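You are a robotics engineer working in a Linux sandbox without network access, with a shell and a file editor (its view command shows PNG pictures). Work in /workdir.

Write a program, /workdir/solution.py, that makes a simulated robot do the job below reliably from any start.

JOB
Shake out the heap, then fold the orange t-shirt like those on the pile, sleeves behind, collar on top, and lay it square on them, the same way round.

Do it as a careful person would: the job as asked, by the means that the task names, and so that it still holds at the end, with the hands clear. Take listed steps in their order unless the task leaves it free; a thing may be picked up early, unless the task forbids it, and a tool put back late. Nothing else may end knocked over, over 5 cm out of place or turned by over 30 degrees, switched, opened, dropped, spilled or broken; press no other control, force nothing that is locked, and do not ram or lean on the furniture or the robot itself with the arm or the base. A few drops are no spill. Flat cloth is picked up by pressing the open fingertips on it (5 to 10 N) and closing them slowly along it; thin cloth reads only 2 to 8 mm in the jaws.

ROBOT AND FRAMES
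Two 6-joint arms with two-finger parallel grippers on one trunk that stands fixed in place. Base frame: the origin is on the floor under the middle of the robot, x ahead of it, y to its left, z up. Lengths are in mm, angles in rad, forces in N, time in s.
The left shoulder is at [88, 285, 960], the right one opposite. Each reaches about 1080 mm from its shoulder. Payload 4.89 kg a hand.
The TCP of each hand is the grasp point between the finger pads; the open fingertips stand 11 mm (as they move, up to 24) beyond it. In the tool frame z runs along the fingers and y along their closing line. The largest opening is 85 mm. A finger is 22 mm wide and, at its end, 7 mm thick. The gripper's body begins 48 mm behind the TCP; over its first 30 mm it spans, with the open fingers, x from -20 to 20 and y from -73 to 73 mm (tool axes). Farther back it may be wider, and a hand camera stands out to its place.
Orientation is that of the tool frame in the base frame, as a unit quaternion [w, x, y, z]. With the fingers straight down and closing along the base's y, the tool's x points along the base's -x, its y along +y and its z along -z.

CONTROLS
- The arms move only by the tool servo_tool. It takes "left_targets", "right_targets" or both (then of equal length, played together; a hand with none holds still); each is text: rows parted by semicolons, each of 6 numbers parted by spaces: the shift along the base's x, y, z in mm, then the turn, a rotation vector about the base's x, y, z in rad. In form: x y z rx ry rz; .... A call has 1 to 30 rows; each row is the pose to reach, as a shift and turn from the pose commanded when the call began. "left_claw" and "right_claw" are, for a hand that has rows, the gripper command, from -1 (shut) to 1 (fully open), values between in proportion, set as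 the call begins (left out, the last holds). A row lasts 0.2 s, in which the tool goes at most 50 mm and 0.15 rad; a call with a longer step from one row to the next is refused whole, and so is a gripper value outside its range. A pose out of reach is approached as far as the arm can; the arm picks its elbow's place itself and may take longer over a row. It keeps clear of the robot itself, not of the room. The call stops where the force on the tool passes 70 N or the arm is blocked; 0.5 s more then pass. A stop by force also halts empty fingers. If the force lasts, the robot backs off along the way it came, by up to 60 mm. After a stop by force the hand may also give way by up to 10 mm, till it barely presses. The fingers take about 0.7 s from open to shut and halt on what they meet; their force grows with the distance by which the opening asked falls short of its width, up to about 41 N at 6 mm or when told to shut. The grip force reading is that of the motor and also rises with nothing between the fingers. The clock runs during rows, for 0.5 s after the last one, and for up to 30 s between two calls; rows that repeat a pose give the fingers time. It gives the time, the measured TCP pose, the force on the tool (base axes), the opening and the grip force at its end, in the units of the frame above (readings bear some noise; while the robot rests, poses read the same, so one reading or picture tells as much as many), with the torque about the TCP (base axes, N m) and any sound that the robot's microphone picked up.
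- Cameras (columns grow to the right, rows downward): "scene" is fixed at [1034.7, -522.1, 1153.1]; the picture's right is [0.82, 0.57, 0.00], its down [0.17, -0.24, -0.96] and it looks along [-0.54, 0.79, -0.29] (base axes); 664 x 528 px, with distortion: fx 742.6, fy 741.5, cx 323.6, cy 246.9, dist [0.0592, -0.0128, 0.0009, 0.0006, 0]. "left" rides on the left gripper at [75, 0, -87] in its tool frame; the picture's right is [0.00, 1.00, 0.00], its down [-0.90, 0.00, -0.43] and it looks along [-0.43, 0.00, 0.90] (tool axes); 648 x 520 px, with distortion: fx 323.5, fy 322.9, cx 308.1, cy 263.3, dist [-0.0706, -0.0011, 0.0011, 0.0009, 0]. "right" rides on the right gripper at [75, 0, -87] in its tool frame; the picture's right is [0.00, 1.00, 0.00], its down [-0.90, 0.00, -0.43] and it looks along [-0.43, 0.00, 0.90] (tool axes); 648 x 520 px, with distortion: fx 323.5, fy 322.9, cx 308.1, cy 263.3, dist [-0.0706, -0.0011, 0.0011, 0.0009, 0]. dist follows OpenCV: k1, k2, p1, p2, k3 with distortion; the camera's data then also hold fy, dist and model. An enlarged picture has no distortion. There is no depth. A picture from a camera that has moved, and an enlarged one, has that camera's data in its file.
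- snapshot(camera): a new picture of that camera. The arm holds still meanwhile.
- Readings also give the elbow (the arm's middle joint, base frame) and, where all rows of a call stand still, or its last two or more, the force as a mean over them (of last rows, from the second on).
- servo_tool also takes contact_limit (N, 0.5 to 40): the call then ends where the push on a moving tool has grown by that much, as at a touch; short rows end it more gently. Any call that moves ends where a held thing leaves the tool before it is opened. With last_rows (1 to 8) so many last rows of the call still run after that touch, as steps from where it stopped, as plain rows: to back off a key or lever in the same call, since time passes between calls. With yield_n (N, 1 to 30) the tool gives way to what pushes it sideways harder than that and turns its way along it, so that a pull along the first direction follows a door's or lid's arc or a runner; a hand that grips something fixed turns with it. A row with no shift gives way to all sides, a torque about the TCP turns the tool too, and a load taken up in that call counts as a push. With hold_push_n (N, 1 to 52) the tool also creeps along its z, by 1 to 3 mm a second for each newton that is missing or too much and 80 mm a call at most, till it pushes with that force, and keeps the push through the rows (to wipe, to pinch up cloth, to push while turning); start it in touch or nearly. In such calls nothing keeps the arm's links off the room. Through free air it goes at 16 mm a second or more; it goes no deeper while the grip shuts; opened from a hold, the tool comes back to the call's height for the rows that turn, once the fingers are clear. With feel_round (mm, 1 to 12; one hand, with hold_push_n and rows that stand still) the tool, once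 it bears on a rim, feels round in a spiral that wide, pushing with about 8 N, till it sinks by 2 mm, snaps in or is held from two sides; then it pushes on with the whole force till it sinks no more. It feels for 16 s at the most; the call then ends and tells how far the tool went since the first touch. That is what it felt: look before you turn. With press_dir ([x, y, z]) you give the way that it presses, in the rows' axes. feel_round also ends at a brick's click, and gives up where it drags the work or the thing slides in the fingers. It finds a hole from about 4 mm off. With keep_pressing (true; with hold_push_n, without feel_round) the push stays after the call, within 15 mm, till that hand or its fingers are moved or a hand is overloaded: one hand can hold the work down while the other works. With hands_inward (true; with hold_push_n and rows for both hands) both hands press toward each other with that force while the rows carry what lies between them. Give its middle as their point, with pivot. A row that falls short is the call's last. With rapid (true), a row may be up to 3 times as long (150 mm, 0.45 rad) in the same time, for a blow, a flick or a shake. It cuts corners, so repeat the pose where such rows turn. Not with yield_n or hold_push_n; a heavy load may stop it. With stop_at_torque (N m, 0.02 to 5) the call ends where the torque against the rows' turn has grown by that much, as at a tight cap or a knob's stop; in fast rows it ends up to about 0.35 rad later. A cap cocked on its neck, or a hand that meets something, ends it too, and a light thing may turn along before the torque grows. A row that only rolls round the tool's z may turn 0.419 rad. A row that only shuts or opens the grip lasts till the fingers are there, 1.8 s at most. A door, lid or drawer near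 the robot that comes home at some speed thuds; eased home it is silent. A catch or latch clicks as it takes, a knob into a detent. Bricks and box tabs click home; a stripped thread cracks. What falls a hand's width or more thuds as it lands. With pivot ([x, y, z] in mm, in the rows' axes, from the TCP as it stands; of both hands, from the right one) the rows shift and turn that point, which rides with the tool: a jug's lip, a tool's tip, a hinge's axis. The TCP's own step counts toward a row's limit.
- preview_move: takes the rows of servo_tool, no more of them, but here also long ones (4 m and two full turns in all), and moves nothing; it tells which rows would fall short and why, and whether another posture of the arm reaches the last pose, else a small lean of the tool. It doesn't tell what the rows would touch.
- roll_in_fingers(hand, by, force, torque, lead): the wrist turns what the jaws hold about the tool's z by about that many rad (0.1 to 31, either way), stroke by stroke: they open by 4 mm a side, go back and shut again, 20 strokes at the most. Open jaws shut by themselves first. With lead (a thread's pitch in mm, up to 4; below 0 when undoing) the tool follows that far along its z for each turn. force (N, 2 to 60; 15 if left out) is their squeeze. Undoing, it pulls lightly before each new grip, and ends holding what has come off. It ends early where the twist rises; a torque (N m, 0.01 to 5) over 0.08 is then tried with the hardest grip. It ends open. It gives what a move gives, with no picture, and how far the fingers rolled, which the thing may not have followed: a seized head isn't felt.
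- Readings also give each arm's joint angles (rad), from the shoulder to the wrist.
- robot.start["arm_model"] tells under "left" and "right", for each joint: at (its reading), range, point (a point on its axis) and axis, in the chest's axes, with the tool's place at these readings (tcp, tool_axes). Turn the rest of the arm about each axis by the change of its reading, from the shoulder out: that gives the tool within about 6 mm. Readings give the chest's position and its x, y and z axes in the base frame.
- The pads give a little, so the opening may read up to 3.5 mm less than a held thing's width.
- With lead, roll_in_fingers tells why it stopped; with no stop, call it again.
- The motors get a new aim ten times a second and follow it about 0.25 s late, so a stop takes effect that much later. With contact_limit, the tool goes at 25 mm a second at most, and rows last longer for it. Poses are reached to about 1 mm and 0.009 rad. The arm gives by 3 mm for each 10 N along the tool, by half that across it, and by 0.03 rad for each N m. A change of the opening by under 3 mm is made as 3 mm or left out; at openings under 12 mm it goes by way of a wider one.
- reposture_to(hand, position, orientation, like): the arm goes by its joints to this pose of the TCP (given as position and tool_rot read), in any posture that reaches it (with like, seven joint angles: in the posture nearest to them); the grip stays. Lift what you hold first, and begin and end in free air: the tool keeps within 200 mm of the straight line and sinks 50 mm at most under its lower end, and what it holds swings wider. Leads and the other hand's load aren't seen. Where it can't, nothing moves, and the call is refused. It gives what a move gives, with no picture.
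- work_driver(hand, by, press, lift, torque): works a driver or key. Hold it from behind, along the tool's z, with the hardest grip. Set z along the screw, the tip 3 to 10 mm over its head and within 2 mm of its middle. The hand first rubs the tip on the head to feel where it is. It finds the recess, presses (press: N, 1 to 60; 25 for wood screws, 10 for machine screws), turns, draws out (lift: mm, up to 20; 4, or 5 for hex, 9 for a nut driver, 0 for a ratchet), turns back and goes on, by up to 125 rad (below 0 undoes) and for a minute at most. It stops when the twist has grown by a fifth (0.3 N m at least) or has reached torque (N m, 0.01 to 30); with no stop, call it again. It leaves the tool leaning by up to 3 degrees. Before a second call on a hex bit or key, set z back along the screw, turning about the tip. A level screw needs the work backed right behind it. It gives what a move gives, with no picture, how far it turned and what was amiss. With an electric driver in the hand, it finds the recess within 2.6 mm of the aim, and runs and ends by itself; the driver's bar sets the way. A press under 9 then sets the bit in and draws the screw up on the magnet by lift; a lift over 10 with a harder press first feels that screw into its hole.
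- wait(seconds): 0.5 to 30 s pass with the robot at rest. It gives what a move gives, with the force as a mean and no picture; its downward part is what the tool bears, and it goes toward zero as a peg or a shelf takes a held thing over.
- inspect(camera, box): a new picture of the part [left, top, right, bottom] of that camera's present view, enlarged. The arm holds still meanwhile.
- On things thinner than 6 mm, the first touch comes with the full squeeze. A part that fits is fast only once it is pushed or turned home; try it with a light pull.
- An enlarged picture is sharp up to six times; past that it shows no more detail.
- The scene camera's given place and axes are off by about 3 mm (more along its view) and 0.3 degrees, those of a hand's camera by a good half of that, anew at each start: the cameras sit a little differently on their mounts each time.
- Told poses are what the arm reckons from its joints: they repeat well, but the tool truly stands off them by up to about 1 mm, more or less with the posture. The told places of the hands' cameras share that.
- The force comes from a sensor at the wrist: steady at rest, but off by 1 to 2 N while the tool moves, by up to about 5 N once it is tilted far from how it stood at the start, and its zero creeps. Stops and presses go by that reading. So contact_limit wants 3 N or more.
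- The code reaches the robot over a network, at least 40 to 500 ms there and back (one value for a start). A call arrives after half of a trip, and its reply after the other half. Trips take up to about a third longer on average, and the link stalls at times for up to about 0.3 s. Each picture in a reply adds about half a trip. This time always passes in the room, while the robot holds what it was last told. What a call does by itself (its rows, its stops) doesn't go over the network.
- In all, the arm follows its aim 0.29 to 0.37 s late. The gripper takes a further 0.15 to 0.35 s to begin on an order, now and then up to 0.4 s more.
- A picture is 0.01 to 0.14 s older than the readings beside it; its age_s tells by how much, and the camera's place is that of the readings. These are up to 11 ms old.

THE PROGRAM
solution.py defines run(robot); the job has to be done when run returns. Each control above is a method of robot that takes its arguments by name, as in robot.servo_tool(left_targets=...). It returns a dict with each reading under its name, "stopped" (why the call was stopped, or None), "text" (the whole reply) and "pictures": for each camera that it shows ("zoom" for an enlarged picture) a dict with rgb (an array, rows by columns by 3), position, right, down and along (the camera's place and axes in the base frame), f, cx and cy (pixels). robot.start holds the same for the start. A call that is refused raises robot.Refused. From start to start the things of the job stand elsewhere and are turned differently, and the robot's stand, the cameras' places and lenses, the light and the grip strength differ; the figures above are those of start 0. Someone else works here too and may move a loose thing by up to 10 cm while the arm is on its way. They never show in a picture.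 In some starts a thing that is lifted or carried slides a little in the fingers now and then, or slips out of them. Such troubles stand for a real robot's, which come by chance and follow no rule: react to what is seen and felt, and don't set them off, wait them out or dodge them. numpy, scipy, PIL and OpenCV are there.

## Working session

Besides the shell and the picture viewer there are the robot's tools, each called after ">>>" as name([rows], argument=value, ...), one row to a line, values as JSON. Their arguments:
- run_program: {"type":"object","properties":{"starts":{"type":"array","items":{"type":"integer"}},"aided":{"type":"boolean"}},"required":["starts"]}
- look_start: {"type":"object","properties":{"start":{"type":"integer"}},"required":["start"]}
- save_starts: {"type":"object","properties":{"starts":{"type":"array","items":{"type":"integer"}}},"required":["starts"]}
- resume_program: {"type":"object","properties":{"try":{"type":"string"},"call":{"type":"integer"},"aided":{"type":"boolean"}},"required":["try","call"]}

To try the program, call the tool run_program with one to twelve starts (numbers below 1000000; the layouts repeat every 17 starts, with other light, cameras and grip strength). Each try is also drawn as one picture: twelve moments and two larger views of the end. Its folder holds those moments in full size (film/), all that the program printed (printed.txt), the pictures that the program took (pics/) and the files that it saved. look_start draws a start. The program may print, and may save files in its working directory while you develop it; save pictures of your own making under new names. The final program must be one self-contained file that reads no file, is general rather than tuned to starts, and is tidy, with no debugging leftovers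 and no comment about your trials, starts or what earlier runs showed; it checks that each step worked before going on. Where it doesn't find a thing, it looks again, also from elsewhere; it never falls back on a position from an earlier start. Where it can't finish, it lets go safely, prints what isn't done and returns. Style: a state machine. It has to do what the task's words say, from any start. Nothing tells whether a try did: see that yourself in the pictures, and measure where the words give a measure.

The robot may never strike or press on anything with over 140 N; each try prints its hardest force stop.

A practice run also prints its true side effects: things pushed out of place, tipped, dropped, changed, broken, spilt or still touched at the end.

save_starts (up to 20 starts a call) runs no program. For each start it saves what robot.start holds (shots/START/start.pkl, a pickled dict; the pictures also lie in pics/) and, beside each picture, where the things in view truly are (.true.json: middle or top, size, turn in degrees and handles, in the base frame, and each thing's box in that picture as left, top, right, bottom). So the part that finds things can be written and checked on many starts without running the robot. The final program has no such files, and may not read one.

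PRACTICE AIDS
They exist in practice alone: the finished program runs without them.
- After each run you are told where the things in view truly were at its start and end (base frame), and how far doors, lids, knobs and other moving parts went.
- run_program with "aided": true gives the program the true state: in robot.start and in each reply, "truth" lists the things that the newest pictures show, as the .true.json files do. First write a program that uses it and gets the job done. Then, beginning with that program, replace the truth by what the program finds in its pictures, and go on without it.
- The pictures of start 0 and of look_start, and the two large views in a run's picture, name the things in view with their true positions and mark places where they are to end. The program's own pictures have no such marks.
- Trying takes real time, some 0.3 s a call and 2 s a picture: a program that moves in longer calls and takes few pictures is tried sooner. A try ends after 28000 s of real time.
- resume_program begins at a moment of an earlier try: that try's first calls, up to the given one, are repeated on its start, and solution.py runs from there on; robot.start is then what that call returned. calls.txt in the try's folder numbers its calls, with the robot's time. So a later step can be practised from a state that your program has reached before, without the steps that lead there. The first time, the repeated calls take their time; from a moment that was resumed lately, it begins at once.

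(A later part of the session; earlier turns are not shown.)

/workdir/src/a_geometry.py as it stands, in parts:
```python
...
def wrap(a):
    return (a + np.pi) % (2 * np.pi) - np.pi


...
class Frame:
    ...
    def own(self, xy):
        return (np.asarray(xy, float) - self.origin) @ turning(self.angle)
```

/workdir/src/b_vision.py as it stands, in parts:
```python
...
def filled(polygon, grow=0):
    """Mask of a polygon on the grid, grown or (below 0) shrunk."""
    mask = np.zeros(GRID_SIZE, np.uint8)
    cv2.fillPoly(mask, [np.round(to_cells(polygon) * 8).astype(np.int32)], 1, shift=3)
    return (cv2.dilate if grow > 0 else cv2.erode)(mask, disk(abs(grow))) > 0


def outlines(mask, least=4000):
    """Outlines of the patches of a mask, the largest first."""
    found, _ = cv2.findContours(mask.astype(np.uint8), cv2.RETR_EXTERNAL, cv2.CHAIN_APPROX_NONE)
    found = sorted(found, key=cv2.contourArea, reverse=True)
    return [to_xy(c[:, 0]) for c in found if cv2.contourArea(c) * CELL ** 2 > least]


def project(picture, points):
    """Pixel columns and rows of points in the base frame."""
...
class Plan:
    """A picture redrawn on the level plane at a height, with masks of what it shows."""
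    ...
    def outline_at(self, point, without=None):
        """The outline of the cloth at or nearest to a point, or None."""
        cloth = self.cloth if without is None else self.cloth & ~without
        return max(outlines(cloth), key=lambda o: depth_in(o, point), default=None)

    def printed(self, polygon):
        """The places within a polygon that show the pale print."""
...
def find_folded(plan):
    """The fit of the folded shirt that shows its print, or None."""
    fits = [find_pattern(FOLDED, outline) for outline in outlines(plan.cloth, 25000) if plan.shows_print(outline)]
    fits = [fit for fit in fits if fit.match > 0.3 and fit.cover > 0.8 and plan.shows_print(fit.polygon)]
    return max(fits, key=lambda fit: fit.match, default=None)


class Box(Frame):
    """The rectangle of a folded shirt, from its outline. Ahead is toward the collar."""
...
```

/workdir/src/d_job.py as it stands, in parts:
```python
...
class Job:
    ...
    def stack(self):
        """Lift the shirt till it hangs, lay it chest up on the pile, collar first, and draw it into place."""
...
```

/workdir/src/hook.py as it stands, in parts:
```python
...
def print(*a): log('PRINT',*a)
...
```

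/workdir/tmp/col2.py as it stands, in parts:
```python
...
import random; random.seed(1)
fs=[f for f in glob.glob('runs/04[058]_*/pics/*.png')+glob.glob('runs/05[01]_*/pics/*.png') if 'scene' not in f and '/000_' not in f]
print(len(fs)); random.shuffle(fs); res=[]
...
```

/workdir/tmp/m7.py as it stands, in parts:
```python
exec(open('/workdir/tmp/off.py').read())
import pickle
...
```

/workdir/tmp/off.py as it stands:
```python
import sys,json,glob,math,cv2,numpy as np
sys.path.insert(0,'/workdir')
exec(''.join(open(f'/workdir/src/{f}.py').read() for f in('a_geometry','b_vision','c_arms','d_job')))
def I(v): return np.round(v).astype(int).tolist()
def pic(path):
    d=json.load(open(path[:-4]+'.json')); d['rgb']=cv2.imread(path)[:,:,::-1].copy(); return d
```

```bash
cd /workdir; cat > tmp/meas059.py <<'EOF'
import sys
exec(open('/workdir/tmp/off.py').read())
run_no=sys.argv[1]
def rect(p,frame,z,S=1.6,H=160):
    a,b=np.meshgrid(np.arange(H,-H,-1/S),np.arange(H,-H,-1/S),indexing='ij')
    xy=frame.xy(np.stack([a,b],-1)); P=np.concatenate([xy,np.full(xy.shape[:2]+(1,),z)],-1)
    u,v=project(p,P); return cv2.remap(p['rgb'],u.astype('f4'),v.astype('f4'),cv2.INTER_CUBIC)[:,:,::-1].copy()
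def px(own,S=1.6,H=160): return tuple(int(round((H-c)*S)) for c in own[::-1])
tiles=[]
for d in sorted(glob.glob(f'/workdir/runs/{run_no}_*')):
    fs=sorted(glob.glob(d+'/pics/*.png'))[-4:]
    pile_p,pk,st,fin=[pic(f) for f in fs]
    plan=Plan(pile_p,760); fit=find_folded(plan)
    o=outlines(plan.cloth&filled(fit.polygon,40))[0]; pile=Box(o,fit.angle)
    if pile.own(plan.printed(fit.polygon).mean(0))[0]>0: pile=Box(o,fit.angle+np.pi)
    pl=Plan(st,783); o2=pl.outline_at(pile.origin); b=Box(o2,pile.angle); own=pile.own(o2)
    pf=Plan(fin,783); o3=max(outlines(pf.cloth),key=len); b3=Box(o3,pile.angle)
    print(d[-3:],'pile',I(pile.size),'| stack',I(b.size),'off',I(pile.own(b.origin)),'turn %.1f'%np.degrees(wrap(b.angle-pile.angle)),
      'beyond pile F/B/L/R',I([own[:,0].max()-pile.length/2,-own[:,0].min()-pile.length/2,own[:,1].max()-pile.width/2,-own[:,1].min()-pile.width/2]),
      '| final',I(b3.size),'out %.0f'%b3.sticks_out)
    im=rect(st,pile,783)
    cv2.rectangle(im,px(pile.size/2),px(-pile.size/2),(255,255,0),1)
    cv2.rectangle(im,px(pile.size/2+15),px(-pile.size/2-15),(255,0,255),1)
    cv2.putText(im,d[-3:],(4,18),0,0.6,(0,255,255),2); tiles.append(im)
while len(tiles)%4: tiles.append(tiles[0]*0)
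cv2.imwrite('/workdir/tmp/meas.png',np.vstack([np.hstack(tiles[i:i+4]) for i in range(0,len(tiles),4)]))
EOF
python3 tmp/meas059.py 059
```

```text
118 pile [221, 178] | stack [230, 186] off [-7, 3] turn 0.8 beyond pile F/B/L/R [-3, 15, 11, 4] | final [231, 187] out 2
119 pile [222, 180] | stack [239, 193] off [-3, -1] turn -0.4 beyond pile F/B/L/R [6, 12, 12, 10] | final [242, 189] out 5
120 pile [221, 178] | stack [236, 188] off [0, 2] turn 0.7 beyond pile F/B/L/R [7, 10, 10, 6] | final [238, 187] out 4
121 pile [220, 178] | stack [226, 189] off [-7, 3] turn 2.5 beyond pile F/B/L/R [-4, 12, 17, 5] | final [230, 186] out 7
123 pile [219, 179] | stack [225, 193] off [-6, -3] turn -0.4 beyond pile F/B/L/R [-2, 11, 9, 14] | final [227, 190] out 5
124 pile [221, 178] | stack [228, 192] off [-4, 0] turn 1.0 beyond pile F/B/L/R [1, 9, 13, 12] | final [232, 190] out 6
126 pile [219, 178] | stack [233, 193] off [-4, -3] turn -0.8 beyond pile F/B/L/R [2, 13, 11, 17] | final [235, 191] out 9
127 pile [217, 176] | stack [221, 183] off [-6, 4] turn 0.4 beyond pile F/B/L/R [-3, 10, 13, 5] | final [226, 182] out 5
128 pile [221, 180] | stack [226, 193] off [-2, -3] turn -0.5 beyond pile F/B/L/R [2, 7, 10, 15] | final [229, 192] out 7
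129 pile [220, 178] | stack [230, 179] off [-2, 4] turn 2.2 beyond pile F/B/L/R [5, 10, 13, -1] | final [231, 179] out 6
173 pile [218, 178] | stack [228, 183] off [-12, 3] turn 4.6 beyond pile F/B/L/R [-2, 24, 18, 0] | final [225, 189] out 9
176 pile [221, 179] | stack [232, 180] off [-10, 4] turn 1.1 beyond pile F/B/L/R [-3, 21, 10, 3] | final [235, 180] out 6
```

View /workdir/tmp/meas.png

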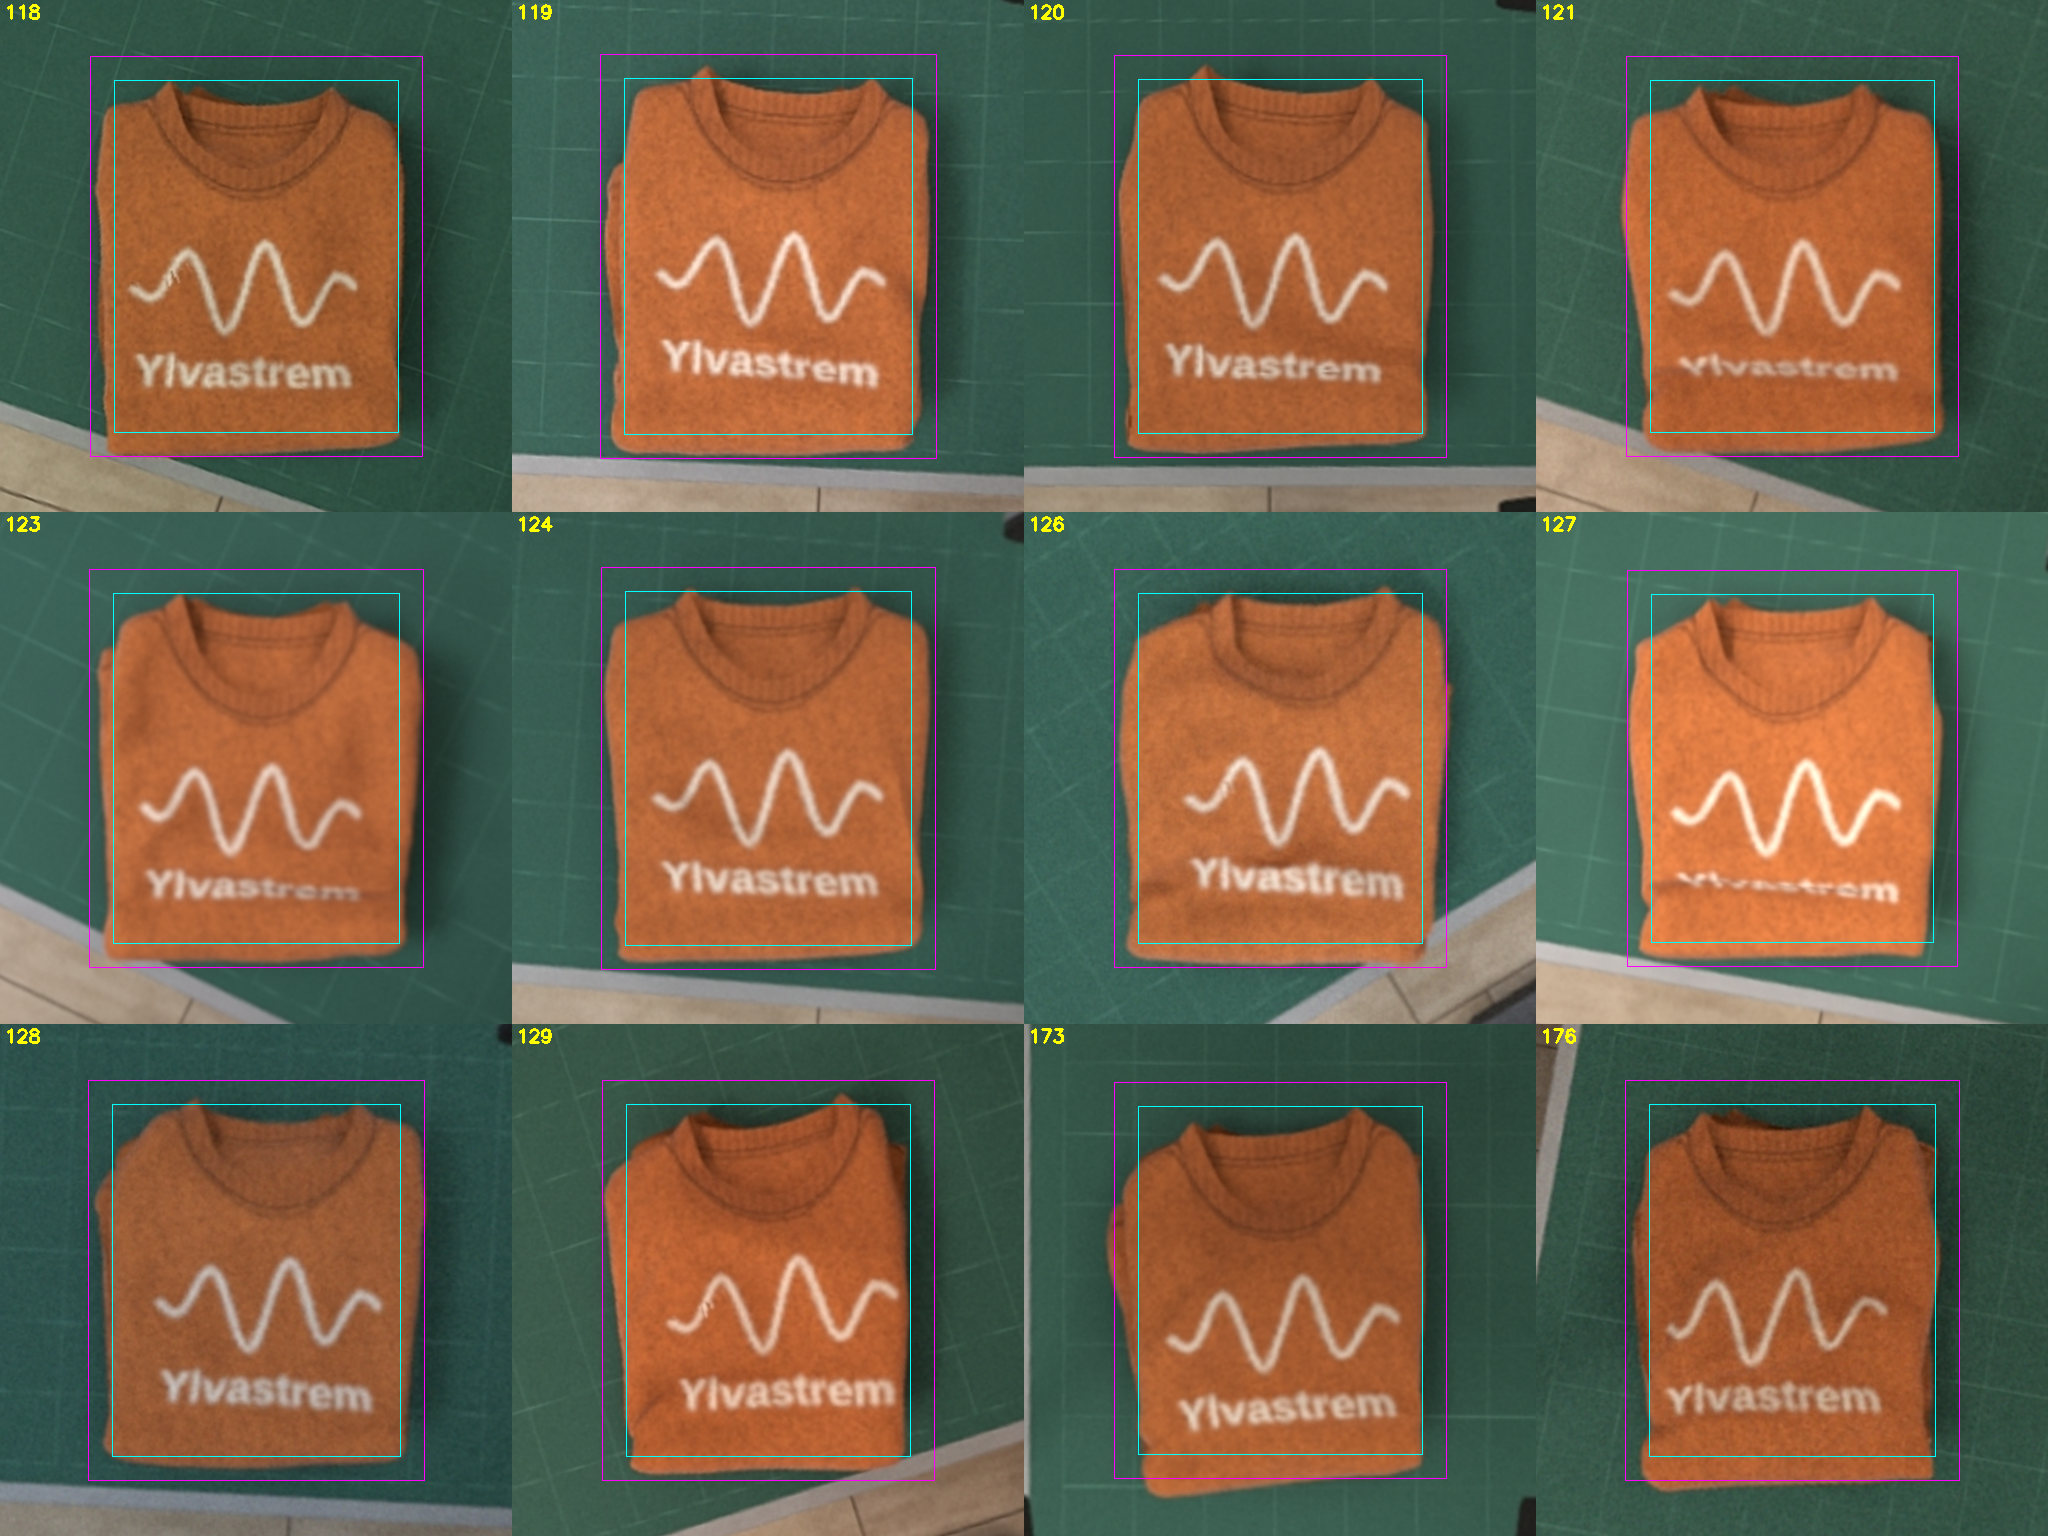

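```bash
cd /workdir; cat > tmp/meas059b.py <<'EOF'
import sys
exec(open('/workdir/tmp/off.py').read())
run_no=sys.argv[1]
def rect(p,frame,z,S=1.6,H=160):
    a,b=np.meshgrid(np.arange(H,-H,-1/S),np.arange(H,-H,-1/S),indexing='ij')
    xy=frame.xy(np.stack([a,b],-1)); P=np.concatenate([xy,np.full(xy.shape[:2]+(1,),z)],-1)
    u,v=project(p,P); return cv2.remap(p['rgb'],u.astype('f4'),v.astype('f4'),cv2.INTER_CUBIC)[:,:,::-1].copy()
def px(own,S=1.6,H=160): return tuple(int(round((H-c)*S)) for c in own[::-1])
tiles=[]
for d in sorted(glob.glob(f'/workdir/runs/{run_no}_*')):
    fs=sorted(glob.glob(d+'/pics/*.png'))[-4:]
    pile_p,pk,st,fin=[pic(f) for f in fs]
    plan=Plan(pile_p,760); fit=find_folded(plan)
    o=outlines(plan.cloth&filled(fit.polygon,40))[0]; pile=Box(o,fit.angle)
    if pile.own(plan.printed(fit.polygon).mean(0))[0]>0: pile=Box(o,fit.angle+np.pi)
    pf=Plan(fin,783); o3=max(outlines(pf.cloth),key=len); b3=Box(o3,pile.angle)
    print(d[-3:],I(b3.size),'out %.0f'%b3.sticks_out,'print',I(b3.own(pf.printed(o3).mean(0))))
    im=rect(fin,b3,783); s=np.array([229,189.])
    cv2.rectangle(im,px(s/2),px(-s/2),(255,255,0),1)
    cv2.rectangle(im,px(s/2+15),px(-s/2-15),(255,0,255),1)
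    cv2.putText(im,d[-3:],(4,18),0,0.6,(0,255,255),2); tiles.append(im)
while len(tiles)%4: tiles.append(tiles[0]*0)
cv2.imwrite('/workdir/tmp/meas.png',np.vstack([np.hstack(tiles[i:i+4]) for i in range(0,len(tiles),4)]))
EOF
python3 tmp/meas059b.py 059
```

```text
118 [231, 187] out 2 print [-38, 10]
119 [242, 189] out 5 print [-37, 0]
120 [238, 187] out 4 print [-41, 5]
121 [230, 186] out 7 print [-36, 2]
123 [227, 190] out 5 print [-41, 8]
124 [232, 190] out 6 print [-39, 2]
126 [235, 191] out 9 print [-39, -7]
127 [226, 182] out 5 print [-39, -3]
128 [229, 192] out 7 print [-43, -3]
129 [231, 179] out 6 print [-41, -13]
173 [225, 189] out 9 print [-42, -9]
176 [235, 180] out 6 print [-35, 6]
```

View /workdir/tmp/meas.png

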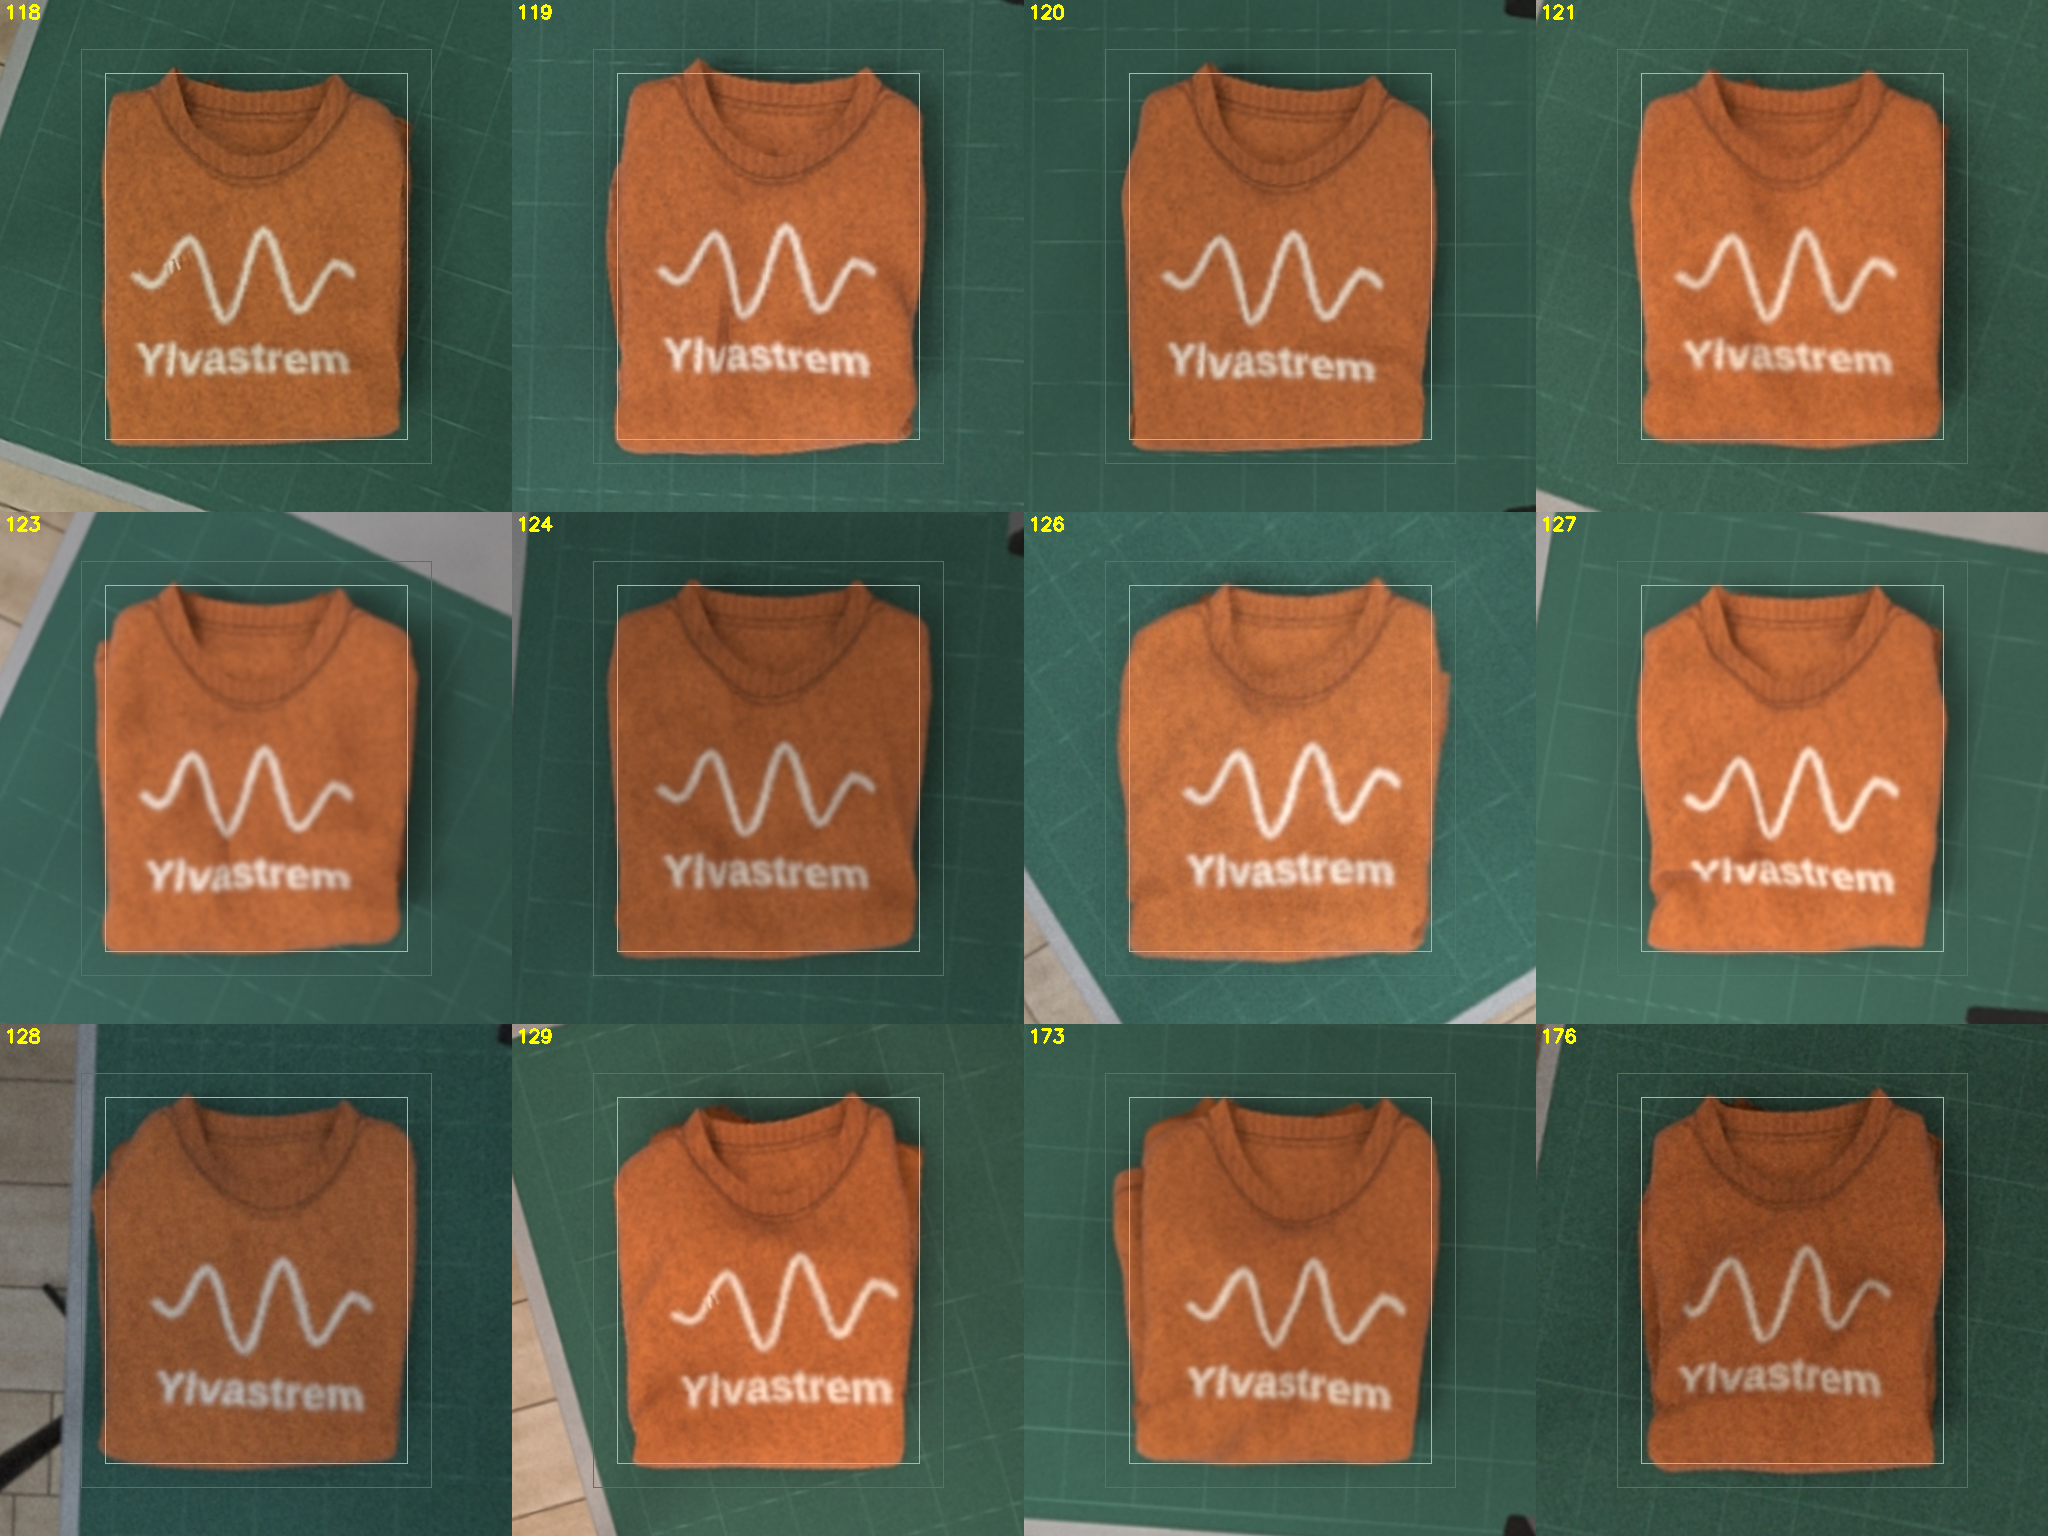

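```bash
cd /workdir; sed -n 388,800p solution.py; cat src/hook.py; cat tmp/mk.sh; cat tmp/sum.sh
```

```text
def pose(xy, z, yaw=0.0, lean=(0.0, 0.0)):
    return np.array([xy[0], xy[1], z, yaw, lean[0], lean[1]], float)


def shifted(q, xy=(0.0, 0.0), dz=0.0):
    return q + pose(xy, dz)


def rotation(q):
    return Rotation.from_rotvec([q[5], -q[4], 0]) * Rotation.from_rotvec([0, 0, q[3]]) * FINGERS_DOWN


def finger_length(opening):
    """How far the fingertips stand beyond the TCP."""
    return math.sqrt(57 ** 2 - (opening / 2 - 6) ** 2) - 33


def behind(tips, opening=SHUT, gap=0.0):
    """The TCP pose that puts the fingertips at a pose, or a gap short of it."""
    return tips - np.r_[rotation(tips).apply([0, 0, finger_length(opening) + gap]), 0, 0, 0]


def bearing(hand, xy):
    return angle_of(xy[:2] - ARM_BASE[hand][:2])


def posture(hand, q):
    """How much farther the arm could stretch at a TCP pose, and points along its links seen from above."""
    base, turned = ARM_BASE[hand], rotation(q)
    tool = turned.apply([0, 0, 1])
    wrist = q[:3] - TOOL_LENGTH * tool
    distance = norm((wrist - base)[:2])
    if distance < 200:
        return -1.0, wrist[None, :2]
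    plane = Frame(base[:2], bearing(hand, wrist) + SIDE[hand] * math.asin(WRIST_INWARD / distance))
    joint = wrist - WRIST_LINK * unit(np.cross(tool, [*plane.left, 0]))
    out, up = plane.own(joint[:2])[0], joint[2] - base[2]
    span = math.hypot(out, up)
    bend = math.acos(np.clip((UPPER_ARM ** 2 + span ** 2 - FOREARM ** 2) / (2 * UPPER_ARM * span), -1, 1))
    elbow = UPPER_ARM * math.cos(math.atan2(up, out) + bend)
    arm = np.array([(0, ELBOW_INWARD), (elbow, ELBOW_INWARD), (elbow, 0), (out, 0), (out - 20, WRIST_INWARD)])
    corners = np.vstack([plane.xy(arm * (1, -SIDE[hand])), wrist[:2], q[:2],
                         q[:2] + 0.7 * turned.apply(CAMERA_IN_TOOL)[:2]])
    return UPPER_ARM + FOREARM - span, np.linspace(corners[:-1], corners[1:], 15).reshape(-1, 2)


def together(*stages):
    """Turn a series of {hand: pose} into {hand: series of poses}."""
    return {hand: [stage[hand] for stage in stages] for hand in stages[0]}


class Arms:
    """Moves both hands through poses and keeps track of which of them hold cloth."""

    def __init__(self, robot):
        self.robot = robot
        self.reading = robot.start
        self.holding = []
        self.misses = 0           # pinches in a row that caught nothing
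        self.posts = []           # upright things to keep the links off
        self.leftmost = np.inf    # the y beyond which a wall may stand

    def room(self, hand, q):
        """How much the arm has to spare at a TCP pose, in reach and beside the wall and the posts."""
        spare, links = posture(hand, q)
        return min(spare, self.leftmost - links[:, 1].max(),
                   *(distances(links, post).min() - POST_CLEARANCE for post in self.posts))

    def within_reach(self, hand, q):
        """A TCP pose, leaned about the fingertips as little as the reach and the posts allow."""
        tips = behind(q, gap=-2 * finger_length(SHUT))
        ways = bearing(hand, q) + np.array([0, 0.6, -0.6, 1.2, -1.2, 1.8, -1.8] if self.posts else [0])
        for lean in np.arange(0, 1.6, 0.02):
            for way in ways:
                leaned = behind(tips + pose((0, 0), 0, 0, lean * heading(way)))
                if self.room(hand, leaned) > 4:
                    return leaned
        raise Trouble(f"a place is out of the {hand} hand's reach")

    def pinch_pose(self, hand, xy, z, closing, near_yaw=None):
        """A fingertip pose that closes about along a line and leans only square to it, or None."""
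        outward = bearing(hand, xy)
        near_yaw = outward if near_yaw is None else near_yaw
        wanted = near_yaw + wrap(2 * (angle_of(closing) - np.pi / 2 - near_yaw)) / 2
        for give in np.linspace(0, 1, 6):
            for best in [outward] + [outward - 1.2 * SIDE[hand]] * bool(self.posts):
                yaw = wanted + give * wrap(2 * (best - wanted)) / 2
                way = heading(yaw) * np.sign(math.cos(yaw - best))
                for lean in np.arange(0, 0.25 + 0.4 * give, 0.02):
                    tips = pose(xy, z, yaw, lean * way)
                    if self.room(hand, behind(tips, 30)) > 8:
                        return tips
        return None

    def leaning_pinch(self, hand, xy, z, lean):
        """A fingertip pose that leans at least so much and closes square to its lean."""
        lean = self.within_reach(hand, behind(pose(xy, z, angle_of(lean), lean)))[4:]
        camera_above = SIDE[hand] * np.pi * (norm(lean) > 0.62)
        return pose(xy, z, angle_of(lean) + camera_above, lean)

    def position(self, hand):
        return np.array(self.reading[hand + "_position"], float)

    def orientation(self, hand):
        return Rotation.from_quat(np.roll(self.reading[hand + "_tool_rot"], -1))

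    def at(self, hand):
        """The hand's pose; the joints tell which whole turn of the yaw it is in."""
        turned = self.orientation(hand)
        tool = turned.apply([0, 0, 1])
        lean = unit(tool[:2]) * math.acos(np.clip(-tool[2], -1, 1))
        yaw = angle_of((Rotation.from_rotvec([-lean[1], lean[0], 0]) * turned).apply([-1, 0, 0]))
        joints = self.reading[hand + "_joint angles"]
        rough = SIDE[hand] * (joints[6] - joints[0])
        return np.r_[self.position(hand), rough + wrap(yaw - rough), lean]

    def play(self, paths, opening=None, **options):
        """Send rows of poses. Returns whether a touch that was asked for ended them."""
        for first in range(0, max(map(len, paths.values())), 30):
            call = dict(options)
            for hand, path in paths.items():
                start, back = self.position(hand), self.orientation(hand).inv()
                rows = [np.r_[q[:3] - start, (rotation(q) * back).as_rotvec()] for q in path[first:first + 30]]
                call[hand + "_targets"] = ";".join(" ".join(f"{v:.4f}" for v in row) for row in rows)
                if opening is not None and hand not in self.holding:
                    call[hand + "_claw"] = 2 * opening / OPEN - 1
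            try:
                self.reading = self.robot.servo_tool(**call)
            except self.robot.Refused as refusal:
                raise Trouble(f"a move was refused: {refusal}") from refusal
            self.check_hold()
            stopped = self.reading["stopped"]
            if stopped and "contact_limit" in options and "blocked" not in stopped:
                return True
            if stopped and "left the tool" not in stopped:
                raise Trouble(stopped)
            if "hold_push_n" not in options:
                for hand, path in paths.items():
                    if norm(self.position(hand) - path[first:first + 30][-1][:3]) > 15:
                        raise Trouble(f"the {hand} hand fell short of its pose")
        return False

    def rows(self, goals, step):
        """Rows along straight lines through {hand: pose or list of poses}, the hands in step."""
        stops = {hand: [self.at(hand)] + [self.within_reach(hand, q) for q in np.atleast_2d(goal)]
                 for hand, goal in goals.items()}
        paths = {hand: [] for hand in goals}
        for k in range(1, max(map(len, stops.values()))):
            legs = {hand: (q[min(k - 1, len(q) - 1)], q[min(k, len(q) - 1)]) for hand, q in stops.items()}
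            count = max(max(norm((b - a)[:3]) / step, math.hypot(b[3] - a[3], norm((b - a)[4:])) / 0.12)
                        for a, b in legs.values())
            for hand, (a, b) in legs.items():
                paths[hand] += list(np.linspace(a, b, max(math.ceil(count), 1) + 1)[1:])
        return paths

    def go(self, goals, step=45.0, rest=0, **options):
        """Move through {hand: pose or list of poses}. Near posts every row is kept clear of them."""
        paths = self.rows(goals, step)
        if self.posts:
            paths = self.rows(paths, step + 2)
        return self.play({hand: path + path[-1:] * rest for hand, path in paths.items()}, **options)

    def stay(self, hands, rows, **options):
        self.play({hand: [self.at(hand)] * rows for hand in hands}, **options)

    def width(self, hand):
        return self.reading[hand + "_grip_width"]

    def gripping(self, hand):
        return 0.6 < self.width(hand) < 25

    def check_hold(self):
        held, self.holding = self.holding, [hand for hand in self.holding if self.gripping(hand)]
        if held != self.holding:
            raise Trouble("the shirt slipped out of the fingers")

    def pinch(self, tips, opening, above=70):
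        """Press the open fingertips on the cloth at {hand: pose} and close them along it."""
        gaps = {hand: 8 + FINGER_WIDTH / 2 * math.tan(norm(q[4:])) for hand, q in tips.items()}
        self.go({hand: [shifted(behind(q, opening), dz=above), behind(q, opening, gaps[hand])]
                 for hand, q in tips.items()}, opening=opening)
        self.stay(tips, 3, hold_push_n=7)
        self.stay(tips, 1, opening=SHUT, hold_push_n=7)
        if not all(self.gripping(hand) for hand in tips):
            self.let_go(tips)
            self.misses = (self.misses + 1) % 4
            raise (Missed if self.misses else Trouble)("the fingers closed on nothing")
        self.holding, self.misses = self.holding + list(tips), 0

    def let_go(self, hands, opening=40, sweep=(0.0, 0.0), rise=0.0):
        """Open the fingers, draw them off the cloth along sweep and rise, and lift them."""
        self.holding = [hand for hand in self.holding if hand not in hands]
        self.stay(hands, 1, opening=opening)
        way = [(np.multiply(sweep, share), dz) for share, dz in ((0.28, rise), (1, rise), (1, 70))]
        self.go({hand: [shifted(self.at(hand), *move) for move in way] for hand in hands}, step=30)

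    def shake(self, drop):
        here = {hand: self.at(hand) for hand in self.holding}
        self.play({hand: ([shifted(q, dz=-drop)] * 2 + [q] * 2) * 2 for hand, q in here.items()}, rapid=True)

    def feel(self, hand, start, way):
        """Move the open fingers from a pose along a way till they touch. Returns how far they went."""
        self.go({hand: [shifted(start, dz=50), start]}, opening=OPEN)
        if not self.go({hand: start + np.r_[way, 0, 0, 0]}, contact_limit=3):
            self.lift(hand)
            raise Missed("the fingers found nothing to touch")
        return float((self.position(hand) - start[:3]) @ unit(way))

    def touch(self, hand, tips, margin):
        """Lower the open fingers onto a surface within a margin of a pose. Returns its height."""
        return tips[2] + margin - self.feel(hand, shifted(behind(tips, OPEN), dz=margin), (0, 0, -2 * margin))

    def slide(self, hand, push, shift, turn=0.0):
        """Press on what the fingers touch and take it along by a shift and a turn."""
        pressing = {"hold_push_n": push, "press_dir": [0, 0, -1]}
        for _ in range(4):
            self.stay([hand], 3, **pressing)
            if self.reading[hand + "_contact_force"][2] > 0.8 * push - 2:
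                break
        self.go({hand: self.at(hand) + pose(shift, 0, turn)}, step=20, **pressing)
        self.lift(hand)

    def lift(self, hand):
        self.go({hand: shifted(self.at(hand), dz=70)})

    def picture(self, hand, box=None):
        if box is None:
            return self.robot.snapshot(camera=hand)["pictures"][hand]
        return self.robot.inspect(camera=hand, box=box)["pictures"]["zoom"]


# ---------------------------------------------------------------- handling cloth

SPACING = 68.0    # how far from its middle each hand grips the folded shirt


class Span:
    """Two hands that hold one edge of the cloth and move as one."""

    def __init__(self, arms):
        left, right = (arms.at(hand)[:2] for hand in HANDS)
        self.middle = (left + right) / 2
        self.gap = norm(left - right)
        self.angle = angle_of(left - right) - np.pi / 2
        self.yaws = {hand: arms.at(hand)[3] - self.angle for hand in HANDS}

    def poses(self, middle, z, angle, wider=0.0, leans=(0.0, 0.0)):
        """Both TCP poses, with the fingertips about a middle and at height z."""
        frame = Frame(middle, angle)
        return {hand: behind(pose(frame.xy((0, SIDE[hand] * (self.gap + wider) / 2)), z,
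                                  angle + self.yaws[hand], lean * frame.ahead)) for hand, lean in zip(HANDS, leans)}


def edge_grips(axes, z):
    """Pinches for both hands, side by side about the origin of some axes, that close along them."""
    return {hand: pose(axes.xy((0, SPACING * SIDE[hand])), z, axes.angle - SIDE[hand] * np.pi / 2) for hand in HANDS}


# The held edge's progress and height in a fold, as shares of its whole way. The flap hangs
# about plumb from it: on a lower path it drags the shirt along, on a steeper one it pleats.
ARCH_UP = [(0.08, 0.14), (0.3, 0.36), (0.48, 0.48), (0.58, 0.45)]
ARCH_DOWN = [(0.97, 0.06), (1.0, 0.0)]


def drape(length, t):
    """Reach and height of the held edge of cloth that lies flat at t = 0 and hangs at t = pi / 2."""
    return length * abs(math.cos(t)) ** 1.48, length * math.sin(t) ** 1.48


# ---------------------------------------------------------------- the place of work

class Bench(Frame):
    """Where each step is done. The shirt is spread with its hem near the origin and its collar ahead.

    eye           the hand whose camera looks over the bench
    parking       where each hand waits
    trails        for each hand that may shake the shirt, from where to where it then trails it
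    drawing       the axes along which the shirt is drawn out
    sleeve_hands  the hand that takes the sleeve in each side fold
    hem_pull      how far short of its flat place, and how high, the hem is held to draw the shirt nearer
    packet        where the folded shirt is taken up, with its fold ahead
    stacking      where the pile stands to receive it
    leans         how the left and the right hand lean once it lies on the pile
    pile_aside    where the pile waits meanwhile, if it is in the way
    shirt_aside   where the shirt is put down after trouble
    """


class SideBench(Bench):
    """The robot faces the table's long side: there is room beside the pile, in reach of both hands."""

    def __init__(self, near, right, pile):
        super().__init__((near, max(min(0, pile.polygon[:, 1].min() - 300), right + 250)), 0)
        self.eye = "right"
        self.parking = {hand: self.xy((-30, 380 * SIDE[hand])) for hand in HANDS}
        self.trails = {hand: self.xy([(130, -280 * SIDE[hand]), (130, 235 * SIDE[hand])]) for hand in HANDS}
        self.drawing = Frame(self.origin, 0)
        self.sleeve_hands = {1: "left", -1: "right"}
        self.hem_pull = (0, 15)
        self.packet = Frame(self.xy((130, -105)), 0)
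        self.stacking = self.xy((150, 160))
        self.leans = (0.5, 0.5)
        self.pile_aside = None
        self.shirt_aside = self.xy((150, -170))


class EndBench(Bench):
    """The table's end lies before the left arm, and the right hand reaches only round its near corner."""

    def __init__(self, near, right):
        corner = Frame((near, right), 0)
        super().__init__(corner.xy((114, 184)), 0.35)
        self.eye = "left"
        self.parking = {"left": corner.xy((70, 490)), "right": corner.xy((180, -220))}
        self.trails = {"left": corner.xy([(355, 50), (305, 535)])}
        self.drawing = Frame(corner.xy((170, 275)), -0.26)
        self.sleeve_hands = {1: "left", -1: "left"}
        self.hem_pull = (115, 200)
        self.packet = Frame(corner.xy((432, 118)), -0.18)
        self.stacking = corner.xy((175, 215))
        self.leans = (0.0, 0.5)
        self.pile_aside = corner.xy((105, 565))
        self.shirt_aside = corner.xy((430, 150))


# ---------------------------------------------------------------- the job

TABLE_HEIGHT, PILE_HEIGHT = 730.0, 42.0      # first guesses; both are felt before they matter
BENCH_VIEW = [90, 0, 530, 353]               # the part of a hand's picture that is clear of the fingers
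TAPER = 12.0                                 # the side folds run inward toward the hem, which ends hidden
ALL_LAYERS = 4.8                             # the least opening with the whole fold in the jaws
LIGHT_PRESS, FIRM_PRESS = 3.0, 22.0          # N that slide one shirt alone, and the whole pile
LANDING_LEANS = np.array([0.5, 0.5])         # they swing the hanging hem clear of the pile's edge
MOST_VISITS = 36


class Job:
    """The states of the job. Each is a method that returns the next state, or None at the end."""

    def __init__(self, robot):
        self.arms = Arms(robot)
        self.visits = Counter()
        self.table = TABLE_HEIGHT
        self.pile_top = TABLE_HEIGHT + PILE_HEIGHT
        self.mat = None           # x of the mat's near edge, y of its right and left ends
        self.bench = None         # the place of work
        self.pile = None          # the pile as last seen
        self.size = None          # the length and width of its shirts
        self.slid = np.zeros(2)   # the way it was last slid
        self.home = None          # where the pile belongs, once it has been moved
        self.fetched = False      # whether it stands on the bench
        self.where = None         # where the shirt was last seen or put
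        self.shirt = None         # its last Fit or Box
        self.folds = {}           # the side folds made so far
        self.grips = {}           # the fingertip poses for the next touch or pinch
        self.on_pile = False      # whether it was laid on the pile
        self.spreads = 0          # how often it was spread since it was last shaken out
        self.left_to_do = "the shirt is not shaken out, folded or laid on the pile"

    def run(self, state=None):
        state = state or self.survey
        try:
            while state:
                self.visits[state.__name__] += 1
                if self.visits[state.__name__] > MOST_VISITS:
                    raise GiveUp(f"too many attempts at '{state.__name__}'")
                state = self.attempt(state)
            print("Done: the shirt lies folded on the pile.")
        except GiveUp as reason:
            self.stand_down()
            print(f"Not done: {self.left_to_do} ({reason}).")

    def attempt(self, state):
        try:
            return state()
        except Missed as miss:
            print(f"{state.__name__}: {miss}")
            return state
        except (Trouble, ValueError) as trouble:
            print(f"{state.__name__}: {trouble}")
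            return self.recover

    # ------------------------------------------------------------ looking

    def parked(self, hand):
        return pose(self.bench.parking[hand], self.table + 220, self.bench.angle)

    def park(self, *hands):
        self.arms.go({hand: self.parked(hand) for hand in hands}, opening=OPEN)

    def out_of_the_way(self, hand):
        return shifted(self.parked(hand), (-60, 100 * SIDE[hand]), 50)

    def on_table(self, point):
        near, right, _ = self.mat
        return point[0] > near + 10 and point[1] > right

    def look_at_bench(self, hand=None, aside=20):
        """The plan of the bench and the shirt's outline in it."""
        hand, bench = hand or self.bench.eye, self.bench
        goals = {hand: pose(bench.xy((50, aside * SIDE[hand])), self.table + 470, bench.angle, 0.13 * bench.ahead)}
        if not self.arms.holding:
            goals[OTHER[hand]] = self.parked(OTHER[hand])
        self.arms.go(goals, opening=OPEN)
        plan = Plan(self.arms.picture(hand, BENCH_VIEW), self.table + 4)
        return plan, plan.outline_at(self.where, without=filled(self.pile.polygon, 25))

    def look_down(self, hand, point, surface):
        """The plan of a surface from a camera plumb over a point."""
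        for side in (SIDE[hand], -SIDE[hand]):
            for lean in np.arange(0, 1.0, 0.03):


# ================= development hook =================
import time as _time, pickle as _pickle, os as _os, traceback as _tb
_LOG=[]; _N=[0]; _T0=_time.time(); _PLAN=[None]; _DRAW=[]; _STATE=['']; _K=[0]
def log(*a):
    if not _LOG: _LOG.append(open('log.txt','w'))
    __import__('builtins').print(*a,file=_LOG[0],flush=True)
def print(*a): log('PRINT',*a)
def I(v): return np.round(v).astype(int).tolist()
def _flush():
    p=_PLAN[0]; _PLAN[0]=None
    if p is None or p.state=='survey' and not _DRAW: _DRAW.clear(); return
    im=p.rgb.copy(); txt=[]
    for kind,d in _DRAW:
        if kind=='poly': cv2.polylines(im,[np.round(to_cells(d)*8).astype(np.int32)],True,(255,255,0),1,cv2.LINE_AA,3)
        elif kind=='pt': cv2.circle(im,tuple(int(v) for v in to_cells(d[:2])),3,(0,80,255),-1)
        else: txt.append(d)
    c,r=p.focus
    c0,r0=np.maximum(to_cells(np.array(c)-r).astype(int),0); n=int(r)
    im=im[r0:r0+n,c0:c0+n][::-1,::-1]; im=cv2.resize(im,(360,360),interpolation=cv2.INTER_CUBIC)
    for k,t in enumerate([f'{p.n} {p.state}']+txt[-2:]): cv2.putText(im,t,(3,354-14*k),0,0.42,(255,255,255),1,cv2.LINE_AA)
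    _K[0]+=1; cv2.imwrite('v%03d_%s.png'%(p.n,p.state),im[:,:,::-1]); _DRAW.clear()
_plan_init=Plan.__init__
def _pi(self,picture,height):
    _plan_init(self,picture,height); _flush(); self.n=_N[0]; self.state=_STATE[0]; c=picture['position']
    self.focus=((c[0]+255,c[1]+20),330) if 'dist' not in picture or not np.any(picture['dist']) else (((800,c[1]),400) if self.state=='survey' else ((c[0]+100,c[1]),220) if c[2]<1030 else (c[:2],190))
    _PLAN[0]=self
Plan.__init__=_pi
_inside=[0]; _fp=find_pattern
def _note(f):
    t='m%.2f c%.2f o%d a%d %s'%(f.match,f.cover,f.outside,math.degrees(f.angle),I(f.origin)); log('   fit',t); _DRAW.extend([('poly',f.polygon),('txt',t)])
def find_pattern(*a):
    _inside[0]=1; f=_fp(*a); _inside[0]=0; _note(f); return f
_fit_init=Fit.__init__
def _fi(self,*a):
    _fit_init(self,*a)
    if not _inside[0]: _note(self)
Fit.__init__=_fi
_box_init=Box.__init__
def _bi(self,*a):
    _box_init(self,*a); t='%s %s a%.1f out%d'%(I(self.origin),I(self.size),math.degrees(self.angle),self.sticks_out); log('   box',t)
    _DRAW[:]=[('poly',self.polygon),('txt',t)]
Box.__init__=_bi
_pinch=Arms.pinch
def _p(self,tips,*a,**k):
    _DRAW.extend(('pt',q) for q in tips.values()); _flush(); return _pinch(self,tips,*a,**k)
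Arms.pinch=_p
_play=Arms.play
def _pl(self,paths,*a,**k):
    if self.posts:
        c=[min(distances(posture(h,q)[1],p).min()-70 for q in path for p in self.posts) for h,path in paths.items()]
        if min(c)<15: log('   post clearance',list(paths),I(c),I(self.posts))
    return _play(self,paths,*a,**k)
Arms.play=_pl
class _Spy:
    def __init__(s,r): s.r=r; s.start=r.start; s.Refused=r.Refused; s.arms=None
    def __getattr__(s,name):
        def call(**kw):
            r=getattr(s.r,name)(**kw); _N[0]+=1
            if 'left_position' in r and s.arms:
                s.arms.reading=r; a=s.arms
                log(_N[0],'r%.0f t%.0f'%(_time.time()-_T0,r['time_s']),(r.get('stopped') or '')[17:80],
                    *['%s%s y%.2f l%.2f F%s w%s'%(h[0].upper(),I(a.position(h)),a.at(h)[3],norm(a.at(h)[4:]),I(r[h+'_contact_force']),r[h+'_grip_width']) for h in HANDS if h+'_targets' in kw])
                extra=[l for l in r['text'].split('\n') if l and not l.startswith(('left','right','chest','time_s','stopped'))]
                if extra: log('   text',' | '.join(extra)[:300])
            elif r.get('truth'):
                for t in r['truth']:
                    if 'orange' in t['name']: log('   truth',{k:(I(t[k]) if k!='lies_open' else t[k]) for k in t if k in('centre','yaw','top_z','own_corners','neck','lies_open')})
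            return r
        return call
def _pack(v):
    if isinstance(v,(Frame,Pattern)): return {'__c':type(v).__name__,**{k:_pack(x) for k,x in v.__dict__.items()}}
    return v
def _unpack(v):
    if isinstance(v,dict) and '__c' in v:
        o=object.__new__(globals()[v['__c']]); o.__dict__.update({k:_unpack(x) for k,x in v.items() if k!='__c' and not(k=='polygon' and v['__c']=='Box')}); return o
    return v
_attempt=Job.attempt
def _a(self,state):
    n=state.__name__; log('== %s (after call %d)'%(n,_N[0]),'table %.1f top %.1f'%(self.table,self.pile_top),self.folds or '')
    _pickle.dump((n,self.arms.holding,{'leftmost':self.arms.leftmost,'posts':self.arms.posts,**{k:_pack(v) for k,v in self.__dict__.items() if k!='arms'}}),open('state_%d_%s.pkl'%(_N[0],n),'wb'))
    if self.visits[n]>STOP.get(n,99) or self.arms.reading['time_s']>LIMIT: _flush(); raise SystemError('stop at '+n)
    _STATE[0]=n
    return _attempt(self,state)
Job.attempt=_a
STOP={}; LIMIT=1e9; RESUME=None; EXTRA=None
def run(robot):
    spy=_Spy(robot); job=Job(spy); spy.arms=job.arms; state=None
    try:
        if RESUME:
            n,job.arms.holding,d=_pickle.load(open(RESUME,'rb')); job.__dict__.update({k:_unpack(v) for k,v in d.items()})
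            job.arms.posts=job.__dict__.pop('posts',[]); job.arms.leftmost=job.__dict__.pop('leftmost',704 if job.arms.posts else np.inf)
            if job.size is None: job.size=job.pile.size
            _N[0]=int(_os.path.basename(RESUME).split('_')[1]); job.visits[n]-=1; state=getattr(job,n)
            if 'left_position' not in robot.start: job.arms.reading=spy.wait(seconds=0.5)
        if EXTRA: state=EXTRA(job,state)
        if state or not EXTRA: job.run(state)
    except SystemError as e: log(e)
    except Exception: log(_tb.format_exc()); __import__('builtins').print('CRASH')
    _flush()
#!/bin/bash
# mk.sh 'python settings' | mk.sh final
cd /workdir; cat src/a_geometry.py src/b_vision.py src/c_arms.py src/d_job.py > solution.py
if [ "$1" != final ]; then cat src/hook.py >> solution.py; [ -n "$2" ] && cat $2 >> solution.py; echo "$1" >> solution.py; else sed -i '/#DEV$/d' solution.py; fi
python3 -c "import solution"
#!/bin/bash
# sum.sh NNN : compact log + key pictures
cd /workdir; date; fs=""
for d in runs/$1_*; do echo -n "${d#runs/}: "; grep -e '^==' -e PRINT -e box -e Error -e 'stop at' $d/log.txt | sed 's/ (after call \([0-9]*\)).*//; s/^== //; s/   box \[[^]]*\] /b/; s/PRINT //' | tr '\n' '|' | sed 's/^survey|measure|b[^|]*|\(b[^|]*\)|find_end/\1/; s/pick_up|shake_out|draw_out|judge/PSDJ/g; s/spread|judge/S/g'; grep '^[0-9]' $d/log.txt | tail -1 | cut -d' ' -f3
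for p in "fold_hem head" "turn_shirt tail" "take_up tail" "fetch_pile tail" "check_stack tail"; do set -- $1 $p; f=$(ls $d/v*$2.png 2>/dev/null| $3 -1); fs="$fs ${f:-tmp/blank.png}"; done; done
python3 tmp/show.py 10 200 $fs
```

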